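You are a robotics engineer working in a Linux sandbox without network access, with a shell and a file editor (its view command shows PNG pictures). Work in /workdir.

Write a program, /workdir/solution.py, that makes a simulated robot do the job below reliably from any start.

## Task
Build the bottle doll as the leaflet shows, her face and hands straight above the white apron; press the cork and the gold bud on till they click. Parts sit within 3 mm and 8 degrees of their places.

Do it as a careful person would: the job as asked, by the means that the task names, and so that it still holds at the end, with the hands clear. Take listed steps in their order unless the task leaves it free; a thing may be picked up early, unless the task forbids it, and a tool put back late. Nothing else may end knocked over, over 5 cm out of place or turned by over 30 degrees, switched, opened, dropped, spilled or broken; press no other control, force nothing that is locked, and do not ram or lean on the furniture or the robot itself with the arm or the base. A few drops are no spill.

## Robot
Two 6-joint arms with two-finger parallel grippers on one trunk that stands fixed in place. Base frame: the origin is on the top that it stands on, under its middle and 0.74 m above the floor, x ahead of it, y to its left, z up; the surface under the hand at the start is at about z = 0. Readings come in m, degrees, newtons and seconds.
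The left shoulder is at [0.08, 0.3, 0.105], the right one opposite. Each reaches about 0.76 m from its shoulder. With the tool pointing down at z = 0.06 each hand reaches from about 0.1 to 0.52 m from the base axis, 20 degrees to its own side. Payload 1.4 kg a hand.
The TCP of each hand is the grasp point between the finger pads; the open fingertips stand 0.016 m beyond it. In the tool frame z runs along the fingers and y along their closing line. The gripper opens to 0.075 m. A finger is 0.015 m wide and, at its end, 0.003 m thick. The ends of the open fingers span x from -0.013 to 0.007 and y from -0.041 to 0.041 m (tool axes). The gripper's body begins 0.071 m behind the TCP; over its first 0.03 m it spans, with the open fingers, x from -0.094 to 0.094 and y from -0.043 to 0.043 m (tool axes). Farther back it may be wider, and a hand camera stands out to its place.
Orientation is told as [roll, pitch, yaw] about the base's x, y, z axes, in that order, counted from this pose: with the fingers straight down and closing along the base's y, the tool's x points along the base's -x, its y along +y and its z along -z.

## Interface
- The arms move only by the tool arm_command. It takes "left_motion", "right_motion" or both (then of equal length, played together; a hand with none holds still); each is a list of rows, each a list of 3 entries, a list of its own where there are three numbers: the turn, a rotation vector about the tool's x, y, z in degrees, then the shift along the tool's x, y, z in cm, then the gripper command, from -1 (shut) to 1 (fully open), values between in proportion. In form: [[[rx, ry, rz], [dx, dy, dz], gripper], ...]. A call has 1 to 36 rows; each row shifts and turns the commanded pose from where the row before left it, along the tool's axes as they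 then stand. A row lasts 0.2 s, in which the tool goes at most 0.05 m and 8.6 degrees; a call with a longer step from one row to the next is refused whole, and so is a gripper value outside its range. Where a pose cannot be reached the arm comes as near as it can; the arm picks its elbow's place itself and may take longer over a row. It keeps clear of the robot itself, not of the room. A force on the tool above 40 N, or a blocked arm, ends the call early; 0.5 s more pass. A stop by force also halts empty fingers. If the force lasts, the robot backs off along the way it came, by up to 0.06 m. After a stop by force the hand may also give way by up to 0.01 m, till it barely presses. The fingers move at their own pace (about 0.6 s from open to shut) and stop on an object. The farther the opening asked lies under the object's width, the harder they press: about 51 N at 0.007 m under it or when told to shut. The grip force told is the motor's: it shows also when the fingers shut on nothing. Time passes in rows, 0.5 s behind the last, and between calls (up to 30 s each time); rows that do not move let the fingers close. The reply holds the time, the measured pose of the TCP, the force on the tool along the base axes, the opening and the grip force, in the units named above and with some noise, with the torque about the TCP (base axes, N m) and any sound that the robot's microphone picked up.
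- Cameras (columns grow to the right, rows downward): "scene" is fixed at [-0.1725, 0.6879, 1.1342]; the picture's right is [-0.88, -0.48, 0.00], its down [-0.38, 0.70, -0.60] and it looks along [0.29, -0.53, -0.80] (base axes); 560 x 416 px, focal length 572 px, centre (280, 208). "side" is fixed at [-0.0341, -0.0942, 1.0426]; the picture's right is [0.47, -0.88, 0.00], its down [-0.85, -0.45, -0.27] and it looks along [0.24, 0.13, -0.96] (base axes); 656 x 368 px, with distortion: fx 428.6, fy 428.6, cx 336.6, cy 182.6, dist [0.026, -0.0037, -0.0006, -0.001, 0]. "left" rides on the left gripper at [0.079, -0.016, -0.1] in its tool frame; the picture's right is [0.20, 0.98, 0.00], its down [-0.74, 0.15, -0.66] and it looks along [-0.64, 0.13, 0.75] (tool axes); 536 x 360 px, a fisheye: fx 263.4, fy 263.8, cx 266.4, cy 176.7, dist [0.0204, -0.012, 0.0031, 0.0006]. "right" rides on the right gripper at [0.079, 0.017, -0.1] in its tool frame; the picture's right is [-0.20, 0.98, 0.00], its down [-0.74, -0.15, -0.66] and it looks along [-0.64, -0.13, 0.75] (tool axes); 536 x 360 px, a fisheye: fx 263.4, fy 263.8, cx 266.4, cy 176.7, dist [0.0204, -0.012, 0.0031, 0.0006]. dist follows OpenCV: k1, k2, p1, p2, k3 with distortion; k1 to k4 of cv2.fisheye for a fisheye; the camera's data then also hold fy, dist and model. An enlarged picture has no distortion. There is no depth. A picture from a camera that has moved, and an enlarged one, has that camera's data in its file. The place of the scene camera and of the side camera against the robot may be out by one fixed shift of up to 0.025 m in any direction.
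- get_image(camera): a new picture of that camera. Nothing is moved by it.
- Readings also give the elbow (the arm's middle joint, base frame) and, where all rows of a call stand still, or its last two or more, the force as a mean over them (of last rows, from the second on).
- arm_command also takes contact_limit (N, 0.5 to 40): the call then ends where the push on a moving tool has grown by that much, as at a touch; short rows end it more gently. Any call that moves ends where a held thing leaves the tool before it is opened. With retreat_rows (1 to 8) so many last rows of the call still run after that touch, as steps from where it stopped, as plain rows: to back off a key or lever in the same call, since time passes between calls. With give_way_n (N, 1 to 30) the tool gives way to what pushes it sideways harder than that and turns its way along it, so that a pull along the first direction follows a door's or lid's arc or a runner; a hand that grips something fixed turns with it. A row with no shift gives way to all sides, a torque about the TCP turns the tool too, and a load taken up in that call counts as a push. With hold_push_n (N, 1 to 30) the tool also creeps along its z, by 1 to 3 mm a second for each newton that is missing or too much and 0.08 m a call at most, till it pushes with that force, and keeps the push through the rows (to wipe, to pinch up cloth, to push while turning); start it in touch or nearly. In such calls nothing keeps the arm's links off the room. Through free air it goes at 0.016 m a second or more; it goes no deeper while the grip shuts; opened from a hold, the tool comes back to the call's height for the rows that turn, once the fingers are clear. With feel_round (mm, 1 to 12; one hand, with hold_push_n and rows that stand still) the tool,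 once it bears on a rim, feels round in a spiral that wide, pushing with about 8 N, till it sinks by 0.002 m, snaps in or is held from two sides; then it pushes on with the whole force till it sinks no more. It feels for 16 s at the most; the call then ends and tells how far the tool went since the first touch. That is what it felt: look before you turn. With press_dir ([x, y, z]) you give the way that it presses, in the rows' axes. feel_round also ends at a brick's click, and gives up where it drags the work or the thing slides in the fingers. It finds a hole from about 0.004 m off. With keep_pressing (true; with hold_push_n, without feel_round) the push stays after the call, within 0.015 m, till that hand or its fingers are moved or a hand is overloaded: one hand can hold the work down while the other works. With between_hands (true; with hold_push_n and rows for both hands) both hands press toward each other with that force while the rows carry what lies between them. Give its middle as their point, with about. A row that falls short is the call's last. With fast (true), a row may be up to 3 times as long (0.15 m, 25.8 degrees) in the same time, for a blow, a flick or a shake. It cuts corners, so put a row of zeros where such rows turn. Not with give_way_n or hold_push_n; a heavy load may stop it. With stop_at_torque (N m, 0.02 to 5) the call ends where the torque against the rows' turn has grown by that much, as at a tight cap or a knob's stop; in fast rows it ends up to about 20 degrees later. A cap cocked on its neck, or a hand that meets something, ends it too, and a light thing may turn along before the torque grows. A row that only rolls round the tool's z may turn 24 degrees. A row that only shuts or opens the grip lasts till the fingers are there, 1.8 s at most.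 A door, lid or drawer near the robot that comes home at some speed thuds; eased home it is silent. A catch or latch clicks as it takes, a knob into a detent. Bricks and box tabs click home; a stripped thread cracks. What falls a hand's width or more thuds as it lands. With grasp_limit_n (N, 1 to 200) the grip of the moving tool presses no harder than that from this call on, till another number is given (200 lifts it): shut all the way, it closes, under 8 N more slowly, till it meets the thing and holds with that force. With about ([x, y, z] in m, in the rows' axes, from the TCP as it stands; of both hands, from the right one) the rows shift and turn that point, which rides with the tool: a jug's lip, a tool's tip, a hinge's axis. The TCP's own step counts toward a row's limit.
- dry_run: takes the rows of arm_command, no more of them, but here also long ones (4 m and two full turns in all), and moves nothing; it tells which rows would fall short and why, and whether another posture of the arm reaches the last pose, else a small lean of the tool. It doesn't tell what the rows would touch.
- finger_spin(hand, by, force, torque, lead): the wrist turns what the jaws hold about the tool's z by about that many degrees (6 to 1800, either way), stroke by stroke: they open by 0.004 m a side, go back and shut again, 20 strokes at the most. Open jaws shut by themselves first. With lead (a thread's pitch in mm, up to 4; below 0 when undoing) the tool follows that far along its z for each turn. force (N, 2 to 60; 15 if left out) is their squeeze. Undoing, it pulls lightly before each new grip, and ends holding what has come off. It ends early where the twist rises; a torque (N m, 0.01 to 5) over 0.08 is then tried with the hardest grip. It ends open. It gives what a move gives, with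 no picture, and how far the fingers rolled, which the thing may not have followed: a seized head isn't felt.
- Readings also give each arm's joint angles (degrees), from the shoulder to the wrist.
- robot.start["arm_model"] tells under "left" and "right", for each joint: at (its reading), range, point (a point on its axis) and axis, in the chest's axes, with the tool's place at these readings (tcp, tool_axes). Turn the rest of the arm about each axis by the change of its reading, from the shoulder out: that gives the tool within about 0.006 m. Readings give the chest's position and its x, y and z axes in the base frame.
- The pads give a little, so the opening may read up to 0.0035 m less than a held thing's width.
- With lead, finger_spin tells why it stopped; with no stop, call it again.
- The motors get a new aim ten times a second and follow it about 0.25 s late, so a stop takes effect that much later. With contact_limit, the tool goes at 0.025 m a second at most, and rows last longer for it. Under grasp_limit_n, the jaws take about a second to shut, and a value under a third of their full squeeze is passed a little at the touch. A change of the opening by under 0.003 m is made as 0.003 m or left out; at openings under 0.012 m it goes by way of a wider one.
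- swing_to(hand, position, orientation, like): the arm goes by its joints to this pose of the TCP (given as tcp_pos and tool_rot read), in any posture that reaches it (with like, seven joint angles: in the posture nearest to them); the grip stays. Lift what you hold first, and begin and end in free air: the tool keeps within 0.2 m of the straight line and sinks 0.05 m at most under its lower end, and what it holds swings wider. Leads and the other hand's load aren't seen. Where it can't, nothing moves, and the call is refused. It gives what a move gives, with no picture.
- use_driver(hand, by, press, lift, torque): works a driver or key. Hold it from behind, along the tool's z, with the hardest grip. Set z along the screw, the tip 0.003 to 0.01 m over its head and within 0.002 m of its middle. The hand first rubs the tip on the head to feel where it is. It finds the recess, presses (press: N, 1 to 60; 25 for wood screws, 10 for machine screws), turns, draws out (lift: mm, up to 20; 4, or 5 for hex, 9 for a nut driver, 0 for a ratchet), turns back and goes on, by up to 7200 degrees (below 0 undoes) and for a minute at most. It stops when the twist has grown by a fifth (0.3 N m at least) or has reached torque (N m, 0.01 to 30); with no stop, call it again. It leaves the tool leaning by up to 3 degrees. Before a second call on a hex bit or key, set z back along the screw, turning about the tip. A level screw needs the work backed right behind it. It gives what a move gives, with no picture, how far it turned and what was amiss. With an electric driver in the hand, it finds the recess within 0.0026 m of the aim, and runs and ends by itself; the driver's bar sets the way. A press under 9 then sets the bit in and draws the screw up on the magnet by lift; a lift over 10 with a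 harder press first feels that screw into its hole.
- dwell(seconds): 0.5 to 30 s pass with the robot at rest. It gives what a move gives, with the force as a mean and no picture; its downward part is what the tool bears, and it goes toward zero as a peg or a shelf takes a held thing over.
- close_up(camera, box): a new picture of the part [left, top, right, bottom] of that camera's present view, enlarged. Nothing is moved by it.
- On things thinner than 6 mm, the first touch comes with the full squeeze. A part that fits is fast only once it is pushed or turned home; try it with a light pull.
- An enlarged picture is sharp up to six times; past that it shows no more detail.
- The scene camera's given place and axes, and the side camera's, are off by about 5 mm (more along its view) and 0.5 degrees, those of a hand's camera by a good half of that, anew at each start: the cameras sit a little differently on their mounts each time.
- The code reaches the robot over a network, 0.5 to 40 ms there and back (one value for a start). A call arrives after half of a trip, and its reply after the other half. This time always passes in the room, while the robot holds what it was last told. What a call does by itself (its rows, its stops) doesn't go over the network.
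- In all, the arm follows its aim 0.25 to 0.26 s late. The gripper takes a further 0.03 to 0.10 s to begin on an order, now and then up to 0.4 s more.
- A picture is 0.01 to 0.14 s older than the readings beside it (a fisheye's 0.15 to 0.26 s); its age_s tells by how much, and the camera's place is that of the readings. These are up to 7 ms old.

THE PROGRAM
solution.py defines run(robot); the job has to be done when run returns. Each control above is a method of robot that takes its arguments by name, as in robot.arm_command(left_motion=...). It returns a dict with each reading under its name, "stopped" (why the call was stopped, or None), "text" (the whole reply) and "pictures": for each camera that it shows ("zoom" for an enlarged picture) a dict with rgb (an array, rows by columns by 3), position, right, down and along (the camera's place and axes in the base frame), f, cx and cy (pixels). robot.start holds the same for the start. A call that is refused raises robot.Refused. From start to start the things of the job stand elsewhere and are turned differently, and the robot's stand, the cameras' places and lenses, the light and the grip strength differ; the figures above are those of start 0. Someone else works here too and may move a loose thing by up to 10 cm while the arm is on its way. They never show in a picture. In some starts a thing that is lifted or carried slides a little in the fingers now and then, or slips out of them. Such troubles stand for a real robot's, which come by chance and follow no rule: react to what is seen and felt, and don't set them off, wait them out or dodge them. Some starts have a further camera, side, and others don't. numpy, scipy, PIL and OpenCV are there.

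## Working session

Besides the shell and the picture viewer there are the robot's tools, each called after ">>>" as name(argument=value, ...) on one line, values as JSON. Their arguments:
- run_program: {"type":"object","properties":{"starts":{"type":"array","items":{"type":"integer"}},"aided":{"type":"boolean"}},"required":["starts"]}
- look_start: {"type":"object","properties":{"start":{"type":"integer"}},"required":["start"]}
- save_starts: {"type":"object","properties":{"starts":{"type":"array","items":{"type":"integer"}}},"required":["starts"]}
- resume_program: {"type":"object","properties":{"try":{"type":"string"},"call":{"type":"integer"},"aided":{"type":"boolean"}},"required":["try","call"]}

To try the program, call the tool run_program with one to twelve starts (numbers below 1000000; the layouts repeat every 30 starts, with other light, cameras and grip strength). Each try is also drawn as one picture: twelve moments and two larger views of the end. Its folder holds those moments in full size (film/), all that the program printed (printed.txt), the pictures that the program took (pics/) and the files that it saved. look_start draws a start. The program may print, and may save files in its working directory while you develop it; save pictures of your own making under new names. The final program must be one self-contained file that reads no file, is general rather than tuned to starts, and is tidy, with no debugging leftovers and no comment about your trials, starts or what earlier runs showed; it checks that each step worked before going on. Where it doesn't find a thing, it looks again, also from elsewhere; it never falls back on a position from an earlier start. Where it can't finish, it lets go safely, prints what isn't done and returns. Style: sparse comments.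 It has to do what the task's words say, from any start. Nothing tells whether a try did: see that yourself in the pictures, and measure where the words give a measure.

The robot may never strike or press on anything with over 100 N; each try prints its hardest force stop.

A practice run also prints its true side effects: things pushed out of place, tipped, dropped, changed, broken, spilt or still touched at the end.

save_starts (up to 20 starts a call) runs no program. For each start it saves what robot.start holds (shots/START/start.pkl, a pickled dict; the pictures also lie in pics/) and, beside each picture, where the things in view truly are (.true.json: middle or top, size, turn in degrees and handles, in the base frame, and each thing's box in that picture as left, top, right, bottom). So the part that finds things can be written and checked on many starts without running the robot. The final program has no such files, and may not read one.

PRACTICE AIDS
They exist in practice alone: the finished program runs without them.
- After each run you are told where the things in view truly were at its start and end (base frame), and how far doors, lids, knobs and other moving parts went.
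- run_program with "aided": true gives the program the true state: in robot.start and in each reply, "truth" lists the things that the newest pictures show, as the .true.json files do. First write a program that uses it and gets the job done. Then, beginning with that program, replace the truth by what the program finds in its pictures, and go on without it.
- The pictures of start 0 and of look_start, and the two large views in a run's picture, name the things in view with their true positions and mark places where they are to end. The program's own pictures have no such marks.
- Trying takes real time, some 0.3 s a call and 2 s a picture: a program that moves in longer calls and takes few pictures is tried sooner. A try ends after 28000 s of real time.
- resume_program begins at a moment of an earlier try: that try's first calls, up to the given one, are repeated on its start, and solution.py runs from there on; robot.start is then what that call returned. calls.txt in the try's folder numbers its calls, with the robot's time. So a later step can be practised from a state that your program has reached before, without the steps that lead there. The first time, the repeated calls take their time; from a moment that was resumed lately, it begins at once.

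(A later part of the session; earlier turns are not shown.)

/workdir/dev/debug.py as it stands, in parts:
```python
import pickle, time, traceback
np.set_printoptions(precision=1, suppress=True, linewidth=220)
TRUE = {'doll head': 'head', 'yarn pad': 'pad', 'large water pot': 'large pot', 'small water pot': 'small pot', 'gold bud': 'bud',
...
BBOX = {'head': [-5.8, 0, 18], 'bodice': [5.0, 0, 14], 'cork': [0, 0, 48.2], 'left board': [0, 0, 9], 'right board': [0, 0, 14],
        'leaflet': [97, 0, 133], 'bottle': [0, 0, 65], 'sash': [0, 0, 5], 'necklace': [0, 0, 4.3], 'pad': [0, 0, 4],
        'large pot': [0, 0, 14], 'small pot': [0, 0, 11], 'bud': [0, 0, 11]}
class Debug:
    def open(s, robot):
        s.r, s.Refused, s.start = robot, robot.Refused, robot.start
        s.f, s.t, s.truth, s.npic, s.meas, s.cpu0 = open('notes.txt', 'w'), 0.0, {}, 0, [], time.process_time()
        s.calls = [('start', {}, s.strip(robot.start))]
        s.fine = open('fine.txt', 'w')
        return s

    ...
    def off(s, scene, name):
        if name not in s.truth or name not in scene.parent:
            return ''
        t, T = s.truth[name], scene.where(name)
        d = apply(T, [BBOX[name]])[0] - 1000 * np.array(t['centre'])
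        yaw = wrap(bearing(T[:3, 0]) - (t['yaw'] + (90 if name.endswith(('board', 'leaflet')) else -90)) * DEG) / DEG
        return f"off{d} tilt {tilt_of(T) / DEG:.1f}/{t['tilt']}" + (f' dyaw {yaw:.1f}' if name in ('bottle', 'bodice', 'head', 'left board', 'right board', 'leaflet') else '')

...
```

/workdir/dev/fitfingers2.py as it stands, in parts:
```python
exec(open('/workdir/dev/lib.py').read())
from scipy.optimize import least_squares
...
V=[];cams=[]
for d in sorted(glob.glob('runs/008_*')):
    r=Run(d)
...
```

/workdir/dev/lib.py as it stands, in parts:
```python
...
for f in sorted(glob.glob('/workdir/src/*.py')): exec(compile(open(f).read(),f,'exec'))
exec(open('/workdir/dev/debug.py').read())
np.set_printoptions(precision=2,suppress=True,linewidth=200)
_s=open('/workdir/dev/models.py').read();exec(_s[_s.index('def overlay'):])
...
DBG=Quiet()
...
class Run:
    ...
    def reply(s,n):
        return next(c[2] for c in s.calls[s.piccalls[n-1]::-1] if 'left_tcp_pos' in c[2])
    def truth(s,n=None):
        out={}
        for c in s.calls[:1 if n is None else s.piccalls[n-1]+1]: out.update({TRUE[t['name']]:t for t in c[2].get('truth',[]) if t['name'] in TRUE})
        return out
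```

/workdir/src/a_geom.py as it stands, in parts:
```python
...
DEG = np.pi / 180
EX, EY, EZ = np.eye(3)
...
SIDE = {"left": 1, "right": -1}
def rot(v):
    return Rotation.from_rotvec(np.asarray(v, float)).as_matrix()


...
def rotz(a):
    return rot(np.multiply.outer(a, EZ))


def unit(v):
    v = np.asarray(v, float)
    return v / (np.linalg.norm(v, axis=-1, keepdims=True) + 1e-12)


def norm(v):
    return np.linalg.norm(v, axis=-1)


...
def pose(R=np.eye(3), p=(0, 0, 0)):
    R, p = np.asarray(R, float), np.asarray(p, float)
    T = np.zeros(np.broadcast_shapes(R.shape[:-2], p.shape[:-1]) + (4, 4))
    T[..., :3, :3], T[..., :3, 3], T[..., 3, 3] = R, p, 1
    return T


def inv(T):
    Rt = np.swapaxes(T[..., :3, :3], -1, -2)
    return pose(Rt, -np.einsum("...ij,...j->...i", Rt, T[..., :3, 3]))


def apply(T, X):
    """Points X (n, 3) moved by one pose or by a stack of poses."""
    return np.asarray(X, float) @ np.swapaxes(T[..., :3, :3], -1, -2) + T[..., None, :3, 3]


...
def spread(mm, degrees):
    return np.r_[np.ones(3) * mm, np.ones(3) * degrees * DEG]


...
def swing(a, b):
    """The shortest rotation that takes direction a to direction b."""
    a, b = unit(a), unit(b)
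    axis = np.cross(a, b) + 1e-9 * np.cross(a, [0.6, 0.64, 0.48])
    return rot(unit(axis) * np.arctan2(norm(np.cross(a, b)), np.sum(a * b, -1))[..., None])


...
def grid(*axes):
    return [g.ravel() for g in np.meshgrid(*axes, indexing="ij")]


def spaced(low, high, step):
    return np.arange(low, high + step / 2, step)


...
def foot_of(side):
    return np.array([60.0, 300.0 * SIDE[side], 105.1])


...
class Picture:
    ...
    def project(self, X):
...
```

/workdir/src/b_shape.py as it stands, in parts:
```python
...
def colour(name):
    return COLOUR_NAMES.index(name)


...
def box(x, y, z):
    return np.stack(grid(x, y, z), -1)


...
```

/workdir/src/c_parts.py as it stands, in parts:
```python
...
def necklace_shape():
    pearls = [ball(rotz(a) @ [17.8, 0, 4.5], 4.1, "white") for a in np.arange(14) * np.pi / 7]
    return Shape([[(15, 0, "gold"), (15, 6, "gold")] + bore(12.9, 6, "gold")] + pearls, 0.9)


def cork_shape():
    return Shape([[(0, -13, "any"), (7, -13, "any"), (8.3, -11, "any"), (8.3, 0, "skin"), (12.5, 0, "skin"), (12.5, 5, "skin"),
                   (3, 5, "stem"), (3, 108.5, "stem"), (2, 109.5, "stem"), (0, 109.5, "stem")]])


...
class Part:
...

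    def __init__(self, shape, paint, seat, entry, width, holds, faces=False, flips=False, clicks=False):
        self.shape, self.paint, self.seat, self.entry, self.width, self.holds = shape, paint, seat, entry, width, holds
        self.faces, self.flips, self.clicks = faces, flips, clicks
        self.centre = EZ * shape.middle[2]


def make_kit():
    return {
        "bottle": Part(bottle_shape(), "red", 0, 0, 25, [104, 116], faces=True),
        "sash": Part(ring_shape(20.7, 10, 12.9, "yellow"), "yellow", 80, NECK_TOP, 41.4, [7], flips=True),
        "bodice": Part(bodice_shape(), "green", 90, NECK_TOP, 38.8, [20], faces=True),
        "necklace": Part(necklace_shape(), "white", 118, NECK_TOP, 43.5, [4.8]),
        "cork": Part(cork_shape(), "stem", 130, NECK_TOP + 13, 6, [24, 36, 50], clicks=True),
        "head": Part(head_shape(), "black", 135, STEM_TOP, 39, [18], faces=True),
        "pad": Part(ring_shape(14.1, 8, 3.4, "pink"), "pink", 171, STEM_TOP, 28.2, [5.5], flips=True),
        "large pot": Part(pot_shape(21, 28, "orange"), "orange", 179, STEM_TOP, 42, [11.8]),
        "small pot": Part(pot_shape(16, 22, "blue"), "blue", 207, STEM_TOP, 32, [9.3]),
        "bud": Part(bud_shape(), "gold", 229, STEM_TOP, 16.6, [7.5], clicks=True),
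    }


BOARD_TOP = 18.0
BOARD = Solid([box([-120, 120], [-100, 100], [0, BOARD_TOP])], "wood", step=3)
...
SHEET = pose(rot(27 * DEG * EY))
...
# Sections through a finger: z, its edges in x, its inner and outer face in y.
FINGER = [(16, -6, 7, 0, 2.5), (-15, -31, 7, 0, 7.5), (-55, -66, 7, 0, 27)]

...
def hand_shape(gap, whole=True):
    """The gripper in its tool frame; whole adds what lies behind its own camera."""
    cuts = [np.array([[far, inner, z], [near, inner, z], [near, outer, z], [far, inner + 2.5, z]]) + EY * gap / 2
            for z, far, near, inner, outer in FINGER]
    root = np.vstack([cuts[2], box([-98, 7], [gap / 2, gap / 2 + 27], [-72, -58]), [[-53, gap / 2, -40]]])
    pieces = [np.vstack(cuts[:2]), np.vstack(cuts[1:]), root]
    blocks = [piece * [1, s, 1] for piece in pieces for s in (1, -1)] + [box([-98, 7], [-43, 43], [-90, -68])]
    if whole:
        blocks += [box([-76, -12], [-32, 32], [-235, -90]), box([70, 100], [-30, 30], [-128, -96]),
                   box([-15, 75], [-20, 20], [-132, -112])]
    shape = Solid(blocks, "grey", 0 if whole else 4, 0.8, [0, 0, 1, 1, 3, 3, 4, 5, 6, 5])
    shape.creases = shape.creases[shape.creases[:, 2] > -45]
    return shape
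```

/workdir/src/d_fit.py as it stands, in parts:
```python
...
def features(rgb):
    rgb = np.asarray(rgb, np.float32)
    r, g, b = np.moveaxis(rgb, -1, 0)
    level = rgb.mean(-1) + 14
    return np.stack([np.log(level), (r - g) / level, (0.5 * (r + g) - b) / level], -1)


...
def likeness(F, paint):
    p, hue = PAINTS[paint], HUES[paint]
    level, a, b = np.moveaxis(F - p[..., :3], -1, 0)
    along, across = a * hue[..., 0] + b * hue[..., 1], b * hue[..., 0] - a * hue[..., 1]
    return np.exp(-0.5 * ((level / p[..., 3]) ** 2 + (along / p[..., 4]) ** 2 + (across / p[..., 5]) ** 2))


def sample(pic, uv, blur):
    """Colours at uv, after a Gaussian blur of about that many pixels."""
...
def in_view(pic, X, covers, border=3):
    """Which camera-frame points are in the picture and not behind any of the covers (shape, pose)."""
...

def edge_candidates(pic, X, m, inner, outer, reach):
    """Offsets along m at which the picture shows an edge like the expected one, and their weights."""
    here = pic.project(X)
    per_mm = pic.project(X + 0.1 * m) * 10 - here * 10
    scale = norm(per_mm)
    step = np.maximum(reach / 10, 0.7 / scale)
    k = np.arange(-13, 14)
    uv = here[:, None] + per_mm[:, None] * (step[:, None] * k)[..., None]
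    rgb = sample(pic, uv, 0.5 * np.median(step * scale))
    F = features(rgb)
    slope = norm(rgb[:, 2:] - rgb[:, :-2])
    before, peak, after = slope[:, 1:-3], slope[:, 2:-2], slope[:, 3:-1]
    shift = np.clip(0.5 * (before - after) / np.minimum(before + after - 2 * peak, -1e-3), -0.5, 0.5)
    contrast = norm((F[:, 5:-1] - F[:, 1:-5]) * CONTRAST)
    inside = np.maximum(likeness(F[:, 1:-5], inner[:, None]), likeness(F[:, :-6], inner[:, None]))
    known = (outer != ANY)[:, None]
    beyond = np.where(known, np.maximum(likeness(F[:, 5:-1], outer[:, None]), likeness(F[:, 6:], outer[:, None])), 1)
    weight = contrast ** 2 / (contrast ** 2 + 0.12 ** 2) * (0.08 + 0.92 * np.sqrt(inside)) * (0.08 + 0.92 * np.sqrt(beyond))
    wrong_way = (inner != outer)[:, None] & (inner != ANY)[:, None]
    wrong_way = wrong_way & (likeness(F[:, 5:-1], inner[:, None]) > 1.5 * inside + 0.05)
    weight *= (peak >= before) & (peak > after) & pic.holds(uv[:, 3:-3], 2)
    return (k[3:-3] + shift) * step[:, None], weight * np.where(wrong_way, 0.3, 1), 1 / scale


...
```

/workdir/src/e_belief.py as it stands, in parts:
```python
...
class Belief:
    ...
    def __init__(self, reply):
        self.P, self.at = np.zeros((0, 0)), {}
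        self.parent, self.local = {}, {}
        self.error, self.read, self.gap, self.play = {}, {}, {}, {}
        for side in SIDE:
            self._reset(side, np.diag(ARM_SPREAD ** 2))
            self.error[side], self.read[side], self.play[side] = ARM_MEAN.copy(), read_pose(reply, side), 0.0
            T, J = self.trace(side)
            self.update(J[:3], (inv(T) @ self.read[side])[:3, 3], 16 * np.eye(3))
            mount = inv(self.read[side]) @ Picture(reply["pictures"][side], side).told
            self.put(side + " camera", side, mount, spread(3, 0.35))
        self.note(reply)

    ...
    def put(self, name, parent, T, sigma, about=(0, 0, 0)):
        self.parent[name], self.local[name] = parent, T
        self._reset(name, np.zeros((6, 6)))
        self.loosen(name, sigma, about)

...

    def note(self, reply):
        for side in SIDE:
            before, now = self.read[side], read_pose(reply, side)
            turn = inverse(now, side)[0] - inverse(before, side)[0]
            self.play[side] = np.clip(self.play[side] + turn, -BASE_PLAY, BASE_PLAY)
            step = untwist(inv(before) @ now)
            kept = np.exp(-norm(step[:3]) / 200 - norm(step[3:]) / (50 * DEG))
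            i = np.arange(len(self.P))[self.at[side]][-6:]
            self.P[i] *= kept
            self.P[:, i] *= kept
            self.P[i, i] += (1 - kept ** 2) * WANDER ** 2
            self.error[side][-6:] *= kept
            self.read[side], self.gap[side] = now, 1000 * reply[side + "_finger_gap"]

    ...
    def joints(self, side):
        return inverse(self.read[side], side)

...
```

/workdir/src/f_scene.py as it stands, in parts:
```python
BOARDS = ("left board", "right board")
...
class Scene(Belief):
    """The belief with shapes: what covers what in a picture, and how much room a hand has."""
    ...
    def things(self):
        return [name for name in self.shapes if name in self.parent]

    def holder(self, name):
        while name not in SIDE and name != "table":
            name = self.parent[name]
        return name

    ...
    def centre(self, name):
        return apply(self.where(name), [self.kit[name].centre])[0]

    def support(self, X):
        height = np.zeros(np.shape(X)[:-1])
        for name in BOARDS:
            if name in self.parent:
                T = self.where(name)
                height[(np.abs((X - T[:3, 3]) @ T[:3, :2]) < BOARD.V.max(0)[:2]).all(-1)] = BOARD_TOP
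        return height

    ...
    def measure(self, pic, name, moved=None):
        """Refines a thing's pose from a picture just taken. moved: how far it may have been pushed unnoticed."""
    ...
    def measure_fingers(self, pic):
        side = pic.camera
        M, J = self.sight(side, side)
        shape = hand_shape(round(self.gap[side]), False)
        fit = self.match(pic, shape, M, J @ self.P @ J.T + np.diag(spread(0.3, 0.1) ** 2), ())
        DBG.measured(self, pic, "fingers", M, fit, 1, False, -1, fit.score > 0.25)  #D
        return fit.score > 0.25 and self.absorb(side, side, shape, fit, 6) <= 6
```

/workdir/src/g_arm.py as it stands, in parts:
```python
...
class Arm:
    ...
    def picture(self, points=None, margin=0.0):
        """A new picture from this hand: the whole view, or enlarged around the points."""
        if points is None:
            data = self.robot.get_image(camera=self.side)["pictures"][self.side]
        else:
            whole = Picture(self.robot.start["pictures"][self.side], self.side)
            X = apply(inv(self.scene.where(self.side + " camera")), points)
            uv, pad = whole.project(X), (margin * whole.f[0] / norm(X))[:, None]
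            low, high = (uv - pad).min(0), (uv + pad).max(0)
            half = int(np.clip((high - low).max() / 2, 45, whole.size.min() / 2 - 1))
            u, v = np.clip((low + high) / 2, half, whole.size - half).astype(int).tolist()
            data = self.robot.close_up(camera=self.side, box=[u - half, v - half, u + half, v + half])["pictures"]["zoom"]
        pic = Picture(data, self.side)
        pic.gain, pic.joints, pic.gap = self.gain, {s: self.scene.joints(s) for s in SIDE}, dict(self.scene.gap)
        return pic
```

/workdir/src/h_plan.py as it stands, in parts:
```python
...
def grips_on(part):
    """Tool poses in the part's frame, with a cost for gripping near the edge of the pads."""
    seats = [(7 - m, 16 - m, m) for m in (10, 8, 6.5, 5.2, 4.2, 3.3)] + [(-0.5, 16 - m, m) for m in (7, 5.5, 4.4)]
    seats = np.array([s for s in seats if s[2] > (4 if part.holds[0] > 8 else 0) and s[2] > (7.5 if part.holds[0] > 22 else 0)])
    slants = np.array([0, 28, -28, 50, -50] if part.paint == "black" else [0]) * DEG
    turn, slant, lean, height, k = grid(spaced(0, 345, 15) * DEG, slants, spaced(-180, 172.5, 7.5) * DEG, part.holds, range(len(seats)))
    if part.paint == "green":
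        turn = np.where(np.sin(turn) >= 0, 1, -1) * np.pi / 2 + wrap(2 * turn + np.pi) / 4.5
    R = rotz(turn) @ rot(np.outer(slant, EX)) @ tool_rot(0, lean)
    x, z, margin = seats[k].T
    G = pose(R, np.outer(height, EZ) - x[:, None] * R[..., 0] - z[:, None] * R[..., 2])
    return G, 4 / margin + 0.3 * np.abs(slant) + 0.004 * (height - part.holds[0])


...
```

```bash
cd /workdir && python3 - <<'EOF'
import re
s=open('src/c_parts.py').read()
s=s.replace("FINGER = [(16, -6, 7, 0, 2.5), (-15, -31, 7, 0, 7.5), (-55, -66, 7, 0, 27)]","FINGER = [(15, -4.7, 6.8, -0.05, 2.85), (-13.5, -30, 6.7, 0.6, 8.1), (-55, -69, 6.7, 3.55, 25.8)]")
s=s.replace("[far, inner + 2.5, z]","[far, inner + 2, z]").replace("[0, 0, 1, 1, 3, 3, 4, 5, 6, 5]","[0.6, 0.6, 1, 1, 3, 3, 4, 5, 6, 5]")
s=s.replace("box([-98, 7], [gap / 2, gap / 2 + 27], [-72, -58]), [[-53, gap / 2, -40]]]","box([-98, 7], [gap / 2 + 4, gap / 2 + 27], [-72, -58])]")
open('src/c_parts.py','w').write(s)
s=open('src/e_belief.py').read()
s=s.replace('mount, spread(3, 0.35))','mount, spread([2.2, 2.2, 3.5], 0.22))')
s=s.replace("""    def note(self, reply):
""","""    def note(self, reply):
        self.reply = reply
""")
open('src/e_belief.py','w').write(s)
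s=open('src/g_arm.py').read()
s=s.replace("pic.gain, pic.joints, pic.gap = self.gain, {s: self.scene.joints(s) for s in SIDE}, dict(self.scene.gap)\n","pic.gain, pic.reply = self.gain, self.scene.reply\n        pic.number = DBG.npic  #D\n")
open('src/g_arm.py','w').write(s)
EOF
cat > src/i_find.py <<'EOF'


# ---------------------------------------------------------------- finding things

CELL = 4.0
GROUND = np.stack(np.meshgrid(spaced(92, 640, CELL), spaced(-600, 560, CELL), [0.0], indexing="ij"), -1)[:, :, 0]
TABLE_RGB = np.array([131.0, 135.5, 132.0])
CORK_HOLE = np.array([65.0, -45.0, BOARD_TOP])


def disc(radius):
    k = np.arange(-int(radius), int(radius) + 1)
    return (np.hypot(k[:, None], k) <= radius).astype(np.float32)


def convolved(image, kernel):
    return cv2.filter2D(image.astype(np.float32), -1, kernel.astype(np.float32), borderType=cv2.BORDER_CONSTANT)


@lru_cache(maxsize=None)
def attitudes(part):
    """Rotations that sample all the ways a part may lie."""
    step = min(20 * DEG, 9 / part.shape.radius)
    tilts = [0, 20, 40, 60, 78, 94, 113, 135, 157, 180][:6 if part.flips else None] if part.shape.radius < 50 else [0, 93]
    axes = [rotz(a) @ rot(t * DEG * EY) @ EZ for t in tilts
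            for a in np.linspace(0, 2 * np.pi, 1 + int(2 * np.pi * np.sin(t * DEG) / step), endpoint=False)]
    return (swing(EZ, np.array(axes))[:, None] @ rotz(spaced(0, 336 * part.faces, 24) * DEG)).reshape(-1, 3, 3)


class Finder:
    """Spots things in wide pictures, and makes out how they lie in enlarged ones."""

    def __init__(self, scene):
        self.scene, self.pictures = scene, []

    def replay(self, pictures):
        """Runs through earlier pictures with the arms believed to be where they were then."""
        now = self.scene.reply
        for pic in pictures:
            self.scene.note(pic.reply)
            yield pic
        self.scene.note(now)

    def colours_at(self, pic, X, blur=1.0, skip=None):
        """The picture's colour features at the points X, and which of them it shows."""
        scene = self.scene
        camera = scene.where(pic.camera + " camera")
        C = apply(inv(camera), X.reshape(-1, 3))
        covers = scene.covers(pic.camera, camera, list(scene.kit) + list(BOARDS) if skip is None else skip)
        seen = in_view(pic, C, covers) & (C[:, 2] > 0.45 * norm(C))
        return features(sample(pic, pic.project(C).reshape(len(X), -1, 2), blur)), seen.reshape(len(X), -1)

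    def from_above(self, height):
        """For each wide picture: the ground's colour features, and a weight for how well it shows them."""
        X, maps = GROUND + np.multiply.outer(height, EZ), []
        for pic in self.replay(self.pictures):
            F, seen = self.colours_at(pic, X)
            ray = self.scene.where(pic.camera + " camera")[:3, 3] - X
            seen = cv2.erode(seen.astype(np.uint8), np.ones((3, 3), np.uint8))
            maps.append((F, seen * np.clip((ray[..., 2] / norm(ray) - 0.35) / 0.35, 0, 1)))
        return maps

    def balance(self, side):
        """Channel gains that give the table its usual colour."""
        rgb = np.vstack([pic.rgb[:110, 60:-60].reshape(-1, 3)[::7] for pic in self.pictures if pic.camera == side])
        plain = rgb[norm(features(rgb)[:, 1:]) < 0.22]
        return (TABLE_RGB / np.median(plain, 0)).astype(np.float32) if len(plain) > 500 else np.ones(3, np.float32)

    def spot_boards(self):
        maps = self.from_above(BOARD_TOP)
        wood = sum((np.sqrt(likeness(F, colour("wood"))) - 0.35) * w for F, w in maps) / (sum(w for _, w in maps) + 0.3)
        k = spaced(-180, 180, CELL)
        offsets, yaws = np.stack(np.meshgrid(k, k, [0], indexing="ij"), -1)[:, :, 0], spaced(-45, 45, 3) * DEG
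        beyond = [(np.abs(offsets @ rotz(yaw))[..., :2] - BOARD.V.max(0)[:2]).max(-1) for yaw in yaws]
        scores = np.array([convolved(wood, (b < 0) / (b < 0).sum() - 0.3 * ((b > 0) & (b < 20)) / ((b > 0) & (b < 20)).sum())
                           for b in beyond])
        for name, sign in zip(BOARDS, (1, -1)):
            yaw, i, j = np.unravel_index(np.argmax(scores * (sign * GROUND[..., 1] > 0)), scores.shape)
            DBG.note("board", name, scores[yaw, i, j])  #D
            if name not in self.scene.parent and scores[yaw, i, j] > 0.2:
                self.scene.put(name, "table", pose(rotz(yaws[yaw]), GROUND[i, j]), spread([14, 14, 0.2], [0.05, 0.05, 4]))

    def spot_leaflet(self):
        """Looks for its grid of drawings on white paper."""
        y, slant = spaced(-460, 460, 6), spaced(11, 287, 6)
        across, up = np.meshgrid(spaced(-228, 228, 6), slant, indexing="ij")
        near = np.min([np.hypot(across - a, (up - b) * 0.7) for a in (152, 54, -48, -149) for b in (216, 130, 47)], 0)
        print_mask, paper_mask = near < 17, (near > 30) & (np.abs(across) < 208) & (up < 255)
        best = 0.0, None
        for x, yaw in zip(*grid(spaced(480, 600, 10), spaced(-8, 8, 4) * DEG)):
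            T = pose(rotz(yaw), x * EX)
            X = apply(T @ SHEET, np.stack(grid([0], y, slant), -1)).reshape(len(y), -1, 3)
            score = 0
            for pic in self.replay(self.pictures):
                F, seen = self.colours_at(pic, X, 1.4)
                ink = np.clip(norm(F[..., 1:]) / 0.25, 0, 1)
                paper = np.clip((F[..., 0] - 5.0) / 0.2, -1, 1) * (1 - ink)
                score += convolved(ink * seen, print_mask / print_mask.sum() - paper_mask / paper_mask.sum())
                score += 0.3 * convolved(paper * seen, paper_mask / paper_mask.sum() - 0.4 * (np.abs(across) > 214) / (6 * len(slant)))
            score = score[:, len(slant) // 2]
            best = max(best, (score.max(), T @ pose(p=y[score.argmax()] * EY)), key=lambda b: b[0])
        DBG.note("leaflet", best[0])  #D
        if best[0] > 0.25:
            self.scene.put("leaflet", "table", best[1], spread([8, 8, 0.2], [0.05, 0.3, 2.5]))

    def measure_fixtures(self, names):
        for pic in self.replay(self.pictures):
            for name in names:
                if name in self.scene.parent:
                    self.scene.measure(pic, name)

    def candidates(self, name):
        """Spots where the wide pictures show a patch of the part's colour, the likeliest first."""
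        scene, part = self.scene, self.scene.kit[name]
        ground = scene.support(GROUND)
        maps = self.from_above(ground + (45 if name == "bottle" else min(part.centre[2], 12)))
        radius = {"bottle": 28, "cork": 11}.get(name, part.width / 2) / CELL
        inner, ring = disc(0.85 * radius), disc(radius + 5) - np.pad(disc(radius + 2), 3)
        total, weight = 0, 0.25
        for F, w in maps:
            plain = np.maximum(*(np.exp(-0.5 * norm((F - np.median(F[where], 0)) / [0.45, 0.07, 0.08]) ** 2) if where.sum() > 200 else 0 * w
                                 for where in ((w > 0) & (ground > 0), (w > 0) & (ground == 0))))
            like = np.max([likeness(F, colour(paint)) for paint in part.paints], 0) ** 0.5 * (1 - plain) * w
            shown = convolved(w, inner / inner.sum())
            total = total + convolved(like, inner / inner.sum()) - 0.7 * convolved(like, ring / ring.sum())
            weight = weight + shown
        score = total / weight
        for known in scene.things():
            if known in scene.kit and known != name and scene.holder(known) == "table":
                score[norm(GROUND[..., :2] - scene.centre(known)[:2]) < scene.kit[known].width / 2 + 3] = 0
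        for foot, size in [(foot_of(side), 80) for side in SIDE] + [(0 * EZ, 110)]:
            score[norm(GROUND[..., :2] - foot[:2]) < size] = 0
        spots = []
        while len(spots) < 4 and score.max() > 0.03:
            at = np.unravel_index(score.argmax(), score.shape)
            spots.append(GROUND[at] + ground[at] * EZ)
            DBG.note("candidate", name, spots[-1], score[at])  #D
            score[norm(GROUND - GROUND[at]) < 30] = 0
        if name == "cork" and BOARDS[0] in scene.parent:
            spots.insert(0, apply(scene.where(BOARDS[0]), [CORK_HOLE])[0])
        return spots
EOF
python3 - <<'EOF'
s=open('/workdir/src/c_parts.py').read()
s=s.replace("def __init__(self, shape, paint, seat","def __init__(self, shape, paints, seat").replace("self.shape, self.paint, self.seat, self.entry, self.width, self.holds = shape, paint, seat, entry, width, holds","self.shape, self.paints, self.seat, self.entry, self.width, self.holds = shape, paints.split(), seat, entry, width, holds")
s=s.replace('necklace_shape(), "white"','necklace_shape(), "white gold"').replace('cork_shape(), "stem"','cork_shape(), "stem skin"')
open('/workdir/src/c_parts.py','w').write(s)
s=open('/workdir/src/h_plan.py').read()
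s=s.replace('part.paint == "black"','"black" in part.paints').replace('part.paint == "green"','"green" in part.paints')
open('/workdir/src/h_plan.py','w').write(s)
EOF
cat > dev/tsurvey.py <<'EOF'
exec(open('/workdir/dev/lib.py').read())
_kit=make_kit();make_kit=lambda:_kit
class D2(Debug):
    def __init__(s,r): s.truth=r.truth();s.meas=[];s.npic=0;s.calls=[0];s.L=[]
    def note(s,*a): s.L.append(' '.join(str(x) for x in a))
    say=note
for d in sorted(glob.glob('runs/008_*'))[int(sys.argv[1]):int(sys.argv[2])]:
    r=Run(d);DBG=D2(r);sc=Scene(r.start);fd=Finder(sc);t0=time.time()
    for n in range(1,17):
        sc.note(r.reply(n));p=r.pic(n);p.reply=r.reply(n);p.number=n
        if p.model: fd.pictures.append(p)
        elif n%8 in(1,3): sc.measure_fingers(p)
    for s in SIDE:
        g=fd.balance(s)
        for p in fd.pictures:
            if p.camera==s: p.gain=g;p.blurred={}
    fd.spot_boards();t1=time.time();fd.measure_fixtures(BOARDS);t2=time.time();fd.spot_leaflet();lf=DBG.off(sc,'leaflet');t3=time.time();fd.measure_fixtures(BOARDS+('leaflet',));t4=time.time()
    print(d,g,np.diff([t0,t1,t2,t3,t4]).round(1),[l.split()[-1][:4] for l in DBG.L if l.startswith(('board','leaflet'))],lf)
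    print('   ',' | '.join(DBG.off(sc,n) for n in BOARDS+('leaflet',)))
    if len(sys.argv)>3: print('\n'.join(l for l in DBG.L if 'see' in l))
    out=[]
    for n in sc.kit:
        DBG.L=[];c=fd.candidates(n);e=[norm(x[:2]-1000*np.array(DBG.truth[n]['centre'][:2])) for x in c];k=int(np.argmin(e))
        out.append(f"{n[:5]} #{k} {e[k]:.0f} "+'/'.join(l.split()[-1][1:4] for l in DBG.L[:2]))
    print('   ',' | '.join(out),round(time.time()-t4,1))
EOF
python3 dev/tsurvey.py 0 1 v
```

```text
runs/008_start1 [0.86 0.8  0.75] [ 2.2  0.7 19.3  1.1] ['0.40', '0.40', '1.72'] off[ 8. -1.  0.] tilt 0.0/0 dyaw -1.0
    off[ 1.65  1.81 -0.44] tilt 0.0/0 dyaw -0.1 | off[-0.78  1.71  0.  ] tilt 0.1/0 dyaw -0.7 | off[ 7.16  0.95 -0.05] tilt 0.3/0 dyaw -0.1
   see p0 l fingers sc 0.82 n 286 pt 1.00 su -1.0 d 4.5 0.4 
   see p0 l fingers sc 0.84 n 316 pt 1.00 su -1.0 d 0.2 0.2 
   see p0 r fingers sc 0.67 n 302 pt 1.00 su -1.0 d 3.2 0.4 
   see p0 r fingers sc 0.77 n 321 pt 1.00 su -1.0 d 0.2 0.2 
   see p0 l left board sc 0.68 n 213 pt 1.00 su 0.8 d 3.4 1.1 off[-2.04 -5.01 -0.  ] tilt 0.0/0 dyaw -2.0
   see p0 l right board sc 0.00 n 0 pt 1.00 su -1.0 UNSEEN d 0.0 0.0 off[-15.   6.   0.] tilt 0.0/0 dyaw -6.0
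   see p0 l left board sc 0.64 n 155 pt 1.00 su 2.2 d 7.4 1.0 off[ 1.  -1.4 -0. ] tilt 0.0/0 dyaw 0.3
   see p0 l right board sc 0.57 n 70 pt 1.00 su 2.0 d 23.9 5.4 off[-6.6  -8.7   0.01] tilt 0.0/0 dyaw -1.3
   see p0 l left board sc 0.70 n 226 pt 1.00 su 1.0 d 2.2 0.2 off[ 0.06  0.07 -0.01] tilt 0.0/0 dyaw -0.2
   see p0 l right board sc 0.58 n 310 pt 1.00 su 1.8 d 4.1 0.5 off[-3.62 -4.58  0.03] tilt 0.0/0 dyaw -1.0
   see p0 l left board sc 0.63 n 204 pt 1.00 su 5.1 d 2.1 1.3 off[-0.47  0.53 -0.01] tilt 0.0/0 dyaw -0.3
   see p0 l right board sc 0.00 n 0 pt 1.00 su -1.0 UNSEEN d 0.0 0.0 off[-4.73 -3.18  0.01] tilt 0.0/0 dyaw -0.9
   see p0 r left board sc 0.07 n 38 pt 1.00 su -1.0 UNSEEN d 25.4 2.4 off[-0.47  0.53 -0.01] tilt 0.0/0 dyaw -0.3
   see p0 r right board sc 0.67 n 115 pt 1.00 su 3.3 d 27.9 6.9 off[-0.78 -1.03  0.  ] tilt 0.0/0 dyaw -0.8
   see p0 r left board sc 0.00 n 0 pt 1.00 su -1.0 UNSEEN d 0.0 0.0 off[ 1.62  2.71 -0.01] tilt 0.0/0 dyaw -0.1
   see p0 r right board sc 0.36 n 207 pt 1.00 su 2.5 d 1.7 1.2 off[-0.76  0.42  0.01] tilt 0.0/0 dyaw -0.7
   see p0 r left board sc 0.48 n 164 pt 1.00 su 13.1 UNSEEN d 11.9 3.5 off[ 1.22  4.02 -0.02] tilt 0.0/0 dyaw -0.1
   see p0 r right board sc 0.61 n 180 pt 1.00 su 1.7 d 3.9 0.5 off[ 0.15 -0.54  0.01] tilt 0.0/0 dyaw -0.6
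   see p0 r left board sc 0.47 n 77 pt 1.00 su 2.3 d 5.2 0.6 off[ 2.03  2.75 -0.02] tilt 0.0/0 dyaw -0.1
   see p0 r right board sc 0.57 n 306 pt 1.00 su 4.0 d 1.7 1.2 off[0.52 0.19 0.05] tilt 0.0/0 dyaw -0.5
   see p0 l left board sc 0.68 n 213 pt 1.00 su 1.0 d 1.1 0.1 off[ 2.61  1.98 -0.06] tilt 0.0/0 dyaw -0.1
   see p0 l right board sc 0.00 n 0 pt 1.00 su -1.0 UNSEEN d 0.0 0.0 off[0.57 0.17 0.05] tilt 0.0/0 dyaw -0.5
   see p0 l leaflet sc 0.58 n 208 pt 1.00 su 2.7 d 2.4 0.8 off[7.43 0.32 0.28] tilt 0.1/0 dyaw -0.3
   see p0 l left board sc 0.64 n 155 pt 1.00 su 1.6 d 0.7 0.5 off[ 2.47  2.05 -0.13] tilt 0.0/0 dyaw -0.1
   see p0 l right board sc 0.57 n 70 pt 1.00 su 1.2 d 1.6 0.0 off[ 0.53 -0.11  0.05] tilt 0.0/0 dyaw -0.5
   see p0 l leaflet sc 0.58 n 39 pt 1.00 su 3.7 d 1.3 0.8 off[ 8.84  0.7  -0.29] tilt 0.2/0 dyaw -0.1
   see p0 l left board sc 0.70 n 226 pt 1.00 su 1.3 d 1.1 0.1 off[ 2.4   1.68 -0.12] tilt 0.0/0 dyaw -0.1
   see p0 l right board sc 0.58 n 310 pt 1.00 su 2.8 d 2.4 0.7 off[ 0.58 -0.23  0.04] tilt 0.1/0 dyaw -0.6
   see p0 l leaflet sc 0.55 n 101 pt 1.00 su 3.0 d 1.2 0.8 off[8.24 1.01 0.15] tilt 0.0/0 dyaw -0.1
   see p0 l left board sc 0.64 n 205 pt 1.00 su 4.0 d 2.0 0.8 off[ 2.44  1.92 -0.17] tilt 0.0/0 dyaw -0.1
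   see p0 l right board sc 0.00 n 0 pt 1.00 su -1.0 UNSEEN d 0.0 0.0 off[0.06 0.02 0.03] tilt 0.1/0 dyaw -0.6
   see p0 l leaflet sc 0.67 n 134 pt 1.00 su 5.1 d 4.9 0.8 off[ 7.56  0.54 -0.14] tilt 0.2/0 dyaw -0.3
   see p0 r left board sc 0.33 n 60 pt 1.00 su 3.7 d 4.3 0.8 off[ 2.31  2.08 -0.2 ] tilt 0.0/0 dyaw -0.2
   see p0 r right board sc 0.67 n 115 pt 1.00 su 1.1 d 0.6 0.1 off[-0.18  0.42 -0.  ] tilt 0.1/0 dyaw -0.6
   see p0 r leaflet sc 0.63 n 180 pt 1.00 su 5.2 d 4.2 0.4 off[ 7.53 -0.31 -0.03] tilt 0.2/0 dyaw -0.3
   see p0 r left board sc 0.00 n 0 pt 1.00 su -1.0 UNSEEN d 0.0 0.0 off[ 2.14  1.67 -0.29] tilt 0.0/0 dyaw -0.2
   see p0 r right board sc 0.36 n 208 pt 1.00 su 2.6 d 0.7 0.6 off[-1.04  1.49 -0.02] tilt 0.1/0 dyaw -0.7
   see p0 r leaflet sc 0.00 n 0 pt 1.00 su -1.0 UNSEEN d 0.0 0.0 off[ 7.54 -0.07 -0.05] tilt 0.2/0 dyaw -0.3
   see p0 r left board sc 0.37 n 164 pt 1.00 su 2.4 d 1.0 0.6 off[ 1.98  2.07 -0.28] tilt 0.0/0 dyaw -0.2
   see p0 r right board sc 0.61 n 180 pt 1.00 su 2.0 d 1.0 0.4 off[-0.81  1.7  -0.02] tilt 0.1/0 dyaw -0.7
   see p0 r leaflet sc 0.79 n 57 pt 1.00 su 2.2 d 1.0 0.5 off[ 7.65  0.01 -0.18] tilt 0.3/0 dyaw -0.3
   see p0 r left board sc 0.47 n 76 pt 1.00 su 1.4 d 1.4 0.1 off[ 2.16  1.93 -0.32] tilt 0.0/0 dyaw -0.2
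   see p0 r right board sc 0.57 n 306 pt 1.00 su 3.3 d 0.7 0.9 off[-0.49  1.67  0.01] tilt 0.1/0 dyaw -0.7
   see p0 r leaflet sc 0.64 n 200 pt 1.00 su 6.9 d 4.2 0.5 off[ 7.16  0.95 -0.05] tilt 0.3/0 dyaw -0.1
    bottl #0 7 .50/.29 | sash #2 3 .53/.52 | bodic #0 6 .64/.29 | neckl #0 6 .35/.35 | cork #0 2 .44/.39 | head #0 6 .58/.43 | pad #0 5 .73/.21 | large #0 5 .72/.21 | small #0 5 .54/.28 | bud #0 3 .76/.40 11.4
```

```bash
cd /workdir && python3 - <<'EOF'
s=open('src/i_find.py').read()
a=s.index("class Finder:")
s=s[:a]+'''def uncovered(pic, covers):
    """A mask of the picture that is 1 where none of the covers is in the way."""
    mask = np.ones(pic.rgb.shape[:2], np.uint8)
    uv = np.stack(np.meshgrid(*(np.arange(2, n, 4) for n in pic.size)), -1)
    rays = pic.rays(uv.reshape(-1, 2))
    free = in_view(pic, 900 * rays, covers, 0) & (rays[:, 2] > 0.45)
    return cv2.erode(cv2.resize(free.reshape(uv.shape[:2]).astype(np.uint8), mask.shape[::-1]), np.ones((7, 7), np.uint8))


def lookup(pic, image, X):
    """Values of an image that belongs to the picture, at the table-frame points X; 0 outside of it."""
    uv = pic.project((X - pic.pose[:3, 3]) @ pic.pose[:3, :3]).astype(np.float32)
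    return cv2.remap(image.astype(np.float32), uv[..., 0], uv[..., 1], cv2.INTER_LINEAR)


class Finder:
    """Spots things in wide pictures, and makes out how they lie in enlarged ones."""

    def __init__(self, scene):
        self.scene, self.pictures = scene, []

    def balance(self, side):
        """Channel gains that give the table its usual colour."""
        rgb = np.vstack([pic.rgb[:110, 60:-60].reshape(-1, 3)[::7] for pic in self.pictures if pic.camera == side])
        plain = rgb[norm(features(rgb)[:, 1:]) < 0.22]
        return (TABLE_RGB / np.median(plain, 0)).astype(np.float32) if len(plain) > 500 else np.ones(3, np.float32)

    def review(self, measuring=()):
        """Goes through the wide pictures again, with the arms taken to be where they were then."""
        scene, now = self.scene, self.scene.reply
        for pic in self.pictures:
            scene.note(pic.reply)
            for name in measuring:
                scene.measure(pic, name)
            pic.pose, pic.F = scene.where(pic.camera + " camera"), features(cv2.GaussianBlur(pic.rgb * pic.gain, (0, 0), 0.8))
            pic.free = uncovered(pic, scene.covers(pic.camera, pic.pose, list(scene.kit) + list(BOARDS)))
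        scene.note(now)

    def from_above(self, height):
        """For each wide picture: the ground's colour features, and a weight for how well it shows them."""
        X = GROUND + np.multiply.outer(height, EZ)
        return [(lookup(pic, pic.F, X), (lookup(pic, pic.free, X) > 0.99) * np.clip(unit(pic.pose[:3, 3] - X)[..., 2] / 0.35 - 1, 0, 1))
                for pic in self.pictures]

    def spot_fixtures(self):
        self.review()
        self.spot_boards()
        self.review([name for name in BOARDS if name in self.scene.parent])
        if "leaflet" not in self.scene.parent:
            self.spot_leaflet()
        self.review()

    def spot_boards(self):
        maps = self.from_above(BOARD_TOP)
        wood = sum((np.sqrt(likeness(F, colour("wood"))) - 0.35) * w for F, w in maps) / (sum(w for _, w in maps) + 0.3)
        k = spaced(-180, 180, CELL)
        offsets, yaws = np.stack(np.meshgrid(k, k, [0], indexing="ij"), -1)[:, :, 0], spaced(-45, 45, 3) * DEG
        beyond = [(np.abs(offsets @ rotz(yaw))[..., :2] - BOARD.V.max(0)[:2]).max(-1) for yaw in yaws]
        scores = np.array([mean_under(wood, b < 0) - 0.3 * mean_under(wood, (b > 0) & (b < 20)) for b in beyond])
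        for name, sign in zip(BOARDS, (1, -1)):
            yaw, i, j = np.unravel_index(np.argmax(scores * (sign * GROUND[..., 1] > 0)), scores.shape)
            DBG.note("board", name, scores[yaw, i, j])  #D
            if name not in self.scene.parent and scores[yaw, i, j] > 0.2:
                self.scene.put(name, "table", pose(rotz(yaws[yaw]), GROUND[i, j]), spread([14, 14, 0.2], [0.05, 0.05, 4]))

    def spot_leaflet(self):
        """Looks for its grid of drawings on white paper."""
        y, slant = spaced(-460, 460, 6), spaced(11, 287, 6)
        across, up = np.meshgrid(spaced(-228, 228, 6), slant, indexing="ij")
        near = np.min([np.hypot(across - a, (up - b) * 0.7) for a in (152, 54, -48, -149) for b in (216, 130, 47)], 0)
        drawn, blank, beside = near < 17, (near > 30) & (np.abs(across) < 208) & (up < 255), np.abs(across) > 214
        layers = []
        for pic in self.pictures:
            ink = np.clip(norm(pic.F[..., 1:]) / 0.25, 0, 1)
            layers.append(np.dstack([ink, np.clip((pic.F[..., 0] - 5.0) / 0.2, -1, 1) * (1 - ink)]) * pic.free[..., None])

        def best_of(xs, yaws):
            found = []
            for x, yaw in zip(*grid(xs, yaws)):
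                X = apply(pose(rotz(yaw * DEG), x * EX) @ SHEET, np.stack(grid([0], y, slant), -1)).reshape(len(y), -1, 3)
                ink, paper = np.moveaxis(sum(lookup(pic, layer, X) for pic, layer in zip(self.pictures, layers)), -1, 0)
                score = mean_under(ink, drawn) + mean_under(0.3 * paper - ink, blank) - 0.12 * mean_under(paper, beside)
                found.append((score[:, len(slant) // 2].max(), x, y[score[:, len(slant) // 2].argmax()], yaw))
            return max(found)

        _, x, _, yaw = best_of(spaced(470, 610, 14), spaced(-8, 8, 4))
        score, x, y, yaw = best_of(x + spaced(-9, 9, 3), yaw + spaced(-3, 3, 1))
        DBG.note("leaflet", score)  #D
        if score > 0.4:
            self.scene.put("leaflet", "table", pose(rotz(yaw * DEG)) @ pose(p=[x, y, 0]), spread(3, 1))

    def candidates(self, name):
        """Spots where the wide pictures show a patch of the part's colour, the likeliest first."""
        scene, part = self.scene, self.scene.kit[name]
        ground = scene.support(GROUND)
        radius = {"bottle": 28, "cork": 11}.get(name, part.width / 2) / CELL
        alike, shown = 0, 0.25
        for F, w in self.from_above(ground + (45 if name == "bottle" else min(part.centre[2], 12))):
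            like = np.max([likeness(F, colour(paint)) for paint in part.paints], 0) ** 0.5
            for plain in ((w > 0) & (ground > 0), (w > 0) & (ground == 0)):
                if plain.sum() > 200:
                    like = like * (1 - np.exp(-0.5 * norm((F - np.median(F[plain], 0)) / [0.45, 0.07, 0.08]) ** 2))
            alike, shown = alike + like * w, shown + w
        alike, k = alike / shown, np.arange(-int(radius) - 7, int(radius) + 8)
        r, quarter = np.hypot(k[:, None], k), np.arctan2(k[:, None], k) // (np.pi / 2) % 4
        around = np.max([mean_under(alike, (r > radius + 2.5) & (r < radius + 7) & (quarter == i)) for i in range(4)], 0)
        score = mean_under(alike, r < 0.85 * radius) - 0.8 * around
        for known in scene.things():
            if known in scene.kit and known != name and scene.holder(known) == "table":
                score[norm(GROUND[..., :2] - scene.centre(known)[:2]) < scene.kit[known].width / 2 + 3] = 0
        for foot, size in [(foot_of(side), 95) for side in SIDE] + [(0 * EZ, 120)]:
            score[norm(GROUND[..., :2] - foot[:2]) < size] = 0
        spots = []
        while len(spots) < 4 and score.max() > 0.03:
            at = np.unravel_index(score.argmax(), score.shape)
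            spots.append(GROUND[at] + ground[at] * EZ)
            DBG.note("candidate", name, spots[-1], score[at])  #D
            score[norm(GROUND - GROUND[at]) < 30] = 0
        if name == "cork" and BOARDS[0] in scene.parent:
            spots.insert(0, apply(scene.where(BOARDS[0]), [CORK_HOLE])[0])
        return spots
'''
a=s.index("def disc(");b=s.index("@lru_cache")
s=s[:a]+'''def mean_under(image, mask):
    return cv2.filter2D(image.astype(np.float32), -1, (mask / mask.sum()).astype(np.float32), borderType=cv2.BORDER_CONSTANT)


'''+s[b:]
s=s.replace("""    mask = np.ones(pic.rgb.shape[:2], np.uint8)
""","").replace("mask.shape[::-1]","tuple(pic.size.tolist())")
open('src/i_find.py','w').write(s)
s=open('dev/debug.py').read()
s=s.replace("'leaflet': [97, 0, 133]","'leaflet': [89.5, 0, 133]")
open('dev/debug.py','w').write(s)
s=open('dev/tsurvey.py').read()
a=s.index("    fd.spot_boards()");b=s.index("    if len(sys.argv)>3")
s=s[:a]+"""    fd.spot_fixtures();t4=time.time()
    print(d[9:],g,round(t4-t0),[l.split()[-1][:4] for l in DBG.L if l.startswith(('board','leaflet'))],' | '.join(DBG.off(sc,n).replace('tilt','')for n in BOARDS+('leaflet',)),'su',max(float(l.split('su ')[1].split()[0]) for l in DBG.L if 'see' in l))
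"""+s[b:]
s=s.replace("precision=2","precision=1").replace("_kit=make_kit()","np.set_printoptions(precision=1);_kit=make_kit()")
open('dev/tsurvey.py','w').write(s)
EOF
export OMP_NUM_THREADS=1; python3 dev/tsurvey.py 0 6 > /tmp/o1 & python3 dev/tsurvey.py 6 12 > /tmp/o2; wait; cat /tmp/o1 /tmp/o2
```

```text
start1 [0.9 0.8 0.8] 6 ['0.40', '0.40', '1.65'] off[ 2.5  2.  -0.1]  0.0/0 dyaw -0.1 | off[0.5 0.2 0.1]  0.0/0 dyaw -0.5 | off[-10.4 -18.1   0. ]  0.0/0 dyaw -2.0 su 13.1
    bottl #0 8 .46/.27 | sash #0 6 .46/.22 | bodic #0 5 .63/.31 | neckl #1 2 .34/.33 | cork #0 3 .32/.30 | head #0 6 .59/.43 | pad #0 1 .70/.09 | large #0 9 .73/.15 | small #0 4 .49/.08 | bud #0 3 .76/.41 3.2
start13 [1.  1.  1.1] 7 ['0.41', '0.44', '1.80'] off[ 0.5  2.4 -0. ]  0.0/0 dyaw 0.3 | off[ 1.1 -2.4 -0. ]  0.0/0 dyaw 0.4 | off[-7.9 48.  -0. ]  0.0/0 dyaw 2.0 su 3.5
    bottl #0 4 .55/.20 | sash #1 3 .61/.53 | bodic #0 9 .59/.19 | neckl #0 1 .35/.28 | cork #0 3 .53/.31 | head #0 9 .55/.34 | pad #0 3 .88/.09 | large #0 4 .41/.24 | small #0 10 .73/.04 | bud #0 1 .77/.31 3.6
start16 [1.6 1.5 1.6] 9 ['0.40', '0.42', '1.45'] off[3.1 4.2 0. ]  0.0/0 dyaw -0.4 | off[ 0.8 -2.3 -0. ]  0.0/0 dyaw -0.3 | off[ 3.3 31.6 -0. ]  0.0/0 dyaw 2.0 su 2.9
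    bottl #0 9 .48/.29 | sash #0 7 .47/.15 | bodic #0 6 .63/.28 | neckl #0 4 .35/.31 | cork #0 5 .46/.30 | head #0 8 .56/.27 | pad #0 4 .60/.09 | large #0 9 .79/.19 | small #0 1 .75/.08 | bud #0 1 .56/.34 3.5
start19 [1.2 1.1 1.1] 8 ['0.42', '0.43', '1.72'] off[-0.1  3.2  0. ]  0.0/0 dyaw -0.2 | off[-0.1 -2.9 -0. ]  0.0/0 dyaw 0.5 | off[-4.3 38.6  0. ]  0.0/0 dyaw 0.0 su 4.2
    bottl #0 9 .61/.30 | sash #0 2 .50/.25 | bodic #0 6 .62/.25 | neckl #0 5 .34/.30 | cork #0 4 .34/.32 | head #0 4 .59/.28 | pad #0 4 .77/.10 | large #0 10 .53/.20 | small #0 2 .78/.06 | bud #0 1 .71/.39 3.5
start2 [0.9 0.9 0.9] 9 ['0.41', '0.46', '1.79'] off[2.2 5.2 0.2]  0.0/0 dyaw -0.5 | off[  0.  -10.1  -0.2]  0.1/0 dyaw -1.3 | off[9.3 9.1 0. ]  0.0/0 dyaw 1.0 su 9.4
    bottl #0 4 .53/.20 | sash #0 4 .50/.34 | bodic #0 6 .68/.32 | neckl #0 11 .31/.25 | cork #0 5 .29/.29 | head #0 12 .73/.41 | pad #0 12 .83/.12 | large #0 14 .59/.20 | small #0 8 .72/.06 | bud #0 9 .73/.41 3.8
start20 [1.1 1.1 1.1] 9 ['0.37', '0.36', '1.70'] off[-4.1  6.7  0.1]  0.0/0 dyaw 0.9 | off[ 0.9 -0.4 -0.1]  0.1/0 dyaw 0.2 | off[-9.4 54.5 -0. ]  0.0/0 dyaw 0.0 su 9.3
    bottl #0 6 .43/.14 | sash #0 4 .52/.18 | bodic #0 6 .66/.25 | neckl #0 8 .33/.29 | cork #0 8 .47/.34 | head #0 3 .62/.26 | pad #0 6 .63/.08 | large #0 8 .38/.21 | small #0 5 .74/.06 | bud #0 1 .69/.38 3.6
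start24 [0.9 0.9 0.9] 6 ['0.41', '0.45', '1.80'] off[0.1 1.7 0. ]  0.0/0 dyaw -0.2 | off[-1.7 -3.6 -0. ]  0.0/0 dyaw -0.5 | off[-15.5  17.8  -0. ]  0.0/0 dyaw 2.0 su 5.4
    bottl #0 6 .49/.29 | sash #0 2 .55/.25 | bodic #0 4 .68/.24 | neckl #0 1 .35/.25 | cork #0 2 .46/.42 | head #0 5 .63/.30 | pad #0 8 .70/.11 | large #0 9 .65/.19 | small #0 10 .63/.05 | bud #0 3 .66/.38 3.3
start27 [1. 1. 1.] 7 ['0.38', '0.45', '1.81'] off[0.3 2.9 0.1]  0.0/0 dyaw 0.1 | off[ -1.1 -11.3  -0.1]  0.0/0 dyaw -0.6 | off[19.5 -2.3  0. ]  0.0/0 dyaw -1.0 su 10.0
    bottl #0 11 .54/.27 | sash #0 5 .50/.25 | bodic #0 6 .61/.28 | neckl #0 4 .32/.25 | cork #0 3 .32/.30 | head #0 9 .64/.24 | pad #0 12 .77/.08 | large #0 16 .73/.19 | small #0 10 .84/.06 | bud #0 9 .71/.42 3.7
start3 [0.9 0.9 1. ] 9 ['0.39', '0.44', '1.68'] off[0.3 2.8 0. ]  0.0/0 dyaw 0.6 | off[ 0.6 -5.4 -0. ]  0.0/0 dyaw -0.7 | off[ -7.9 -17.4   0. ]  0.0/0 dyaw 2.0 su 4.2
    bottl #0 8 .55/.15 | sash #0 3 .52/.31 | bodic #0 4 .61/.19 | neckl #0 6 .34/.31 | cork #0 3 .44/.39 | head #0 11 .55/.33 | pad #0 2 .77/.10 | large #0 11 .60/.21 | small #0 7 .72/.04 | bud #0 5 .64/.38 3.6
start6 [1.1 1.1 1.1] 8 ['0.44', '0.45', '1.71'] off[-0.6 -2.3  0.2]  0.0/0 dyaw -1.6 | off[-1.1 -1.8 -0.2]  0.0/0 dyaw -0.8 | off[-5.3 10.8  0. ]  0.0/0 dyaw 0.0 su 9.7
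    bottl #0 17 .40/.24 | sash #0 1 .41/.29 | bodic #0 4 .59/.19 | neckl #0 6 .32/.28 | cork #0 4 .42/.34 | head #0 12 .51/.29 | pad #0 3 .74/.12 | large #0 3 .49/.21 | small #0 2 .71/.05 | bud #0 3 .73/.42 3.6
start7 [1.2 1.3 1.3] 9 ['0.40', '0.44', '1.65'] off[ 2.2  2.6 -0. ]  0.0/0 dyaw 0.5 | off[ 0.8 -3.1 -0. ]  0.0/0 dyaw -0.8 | off[  0.6 -39.6  -0. ]  0.0/0 dyaw 1.0 su 3.0
    bottl #0 2 .52/.27 | sash #0 2 .46/.22 | bodic #0 9 .65/.23 | neckl #0 8 .28/.20 | cork #0 4 .29/.28 | head #0 8 .56/.35 | pad #0 5 .58/.13 | large #0 2 .56/.26 | small #0 11 .79/.05 | bud #0 2 .62/.32 3.8
start8 [0.8 0.8 0.8] 9 ['0.42', '0.46', '1.45'] off[-1.7  7.1 -0. ]  0.1/0 dyaw 1.1 | off[ 9.4 -1.9  0. ]  0.1/0 dyaw 1.2 | off[ 7.2 27.2  0. ]  0.0/0 dyaw 0.0 su 7.3
    bottl #0 7 .53/.28 | sash #0 11 .50/.25 | bodic #0 6 .59/.26 | neckl #0 13 .30/.28 | cork #0 9 .40/.30 | head #0 4 .57/.17 | pad #0 2 .48/.14 | large #0 29 .59/.22 | small #0 1 .70/.06 | bud #0 2 .52/.42 3.7
```

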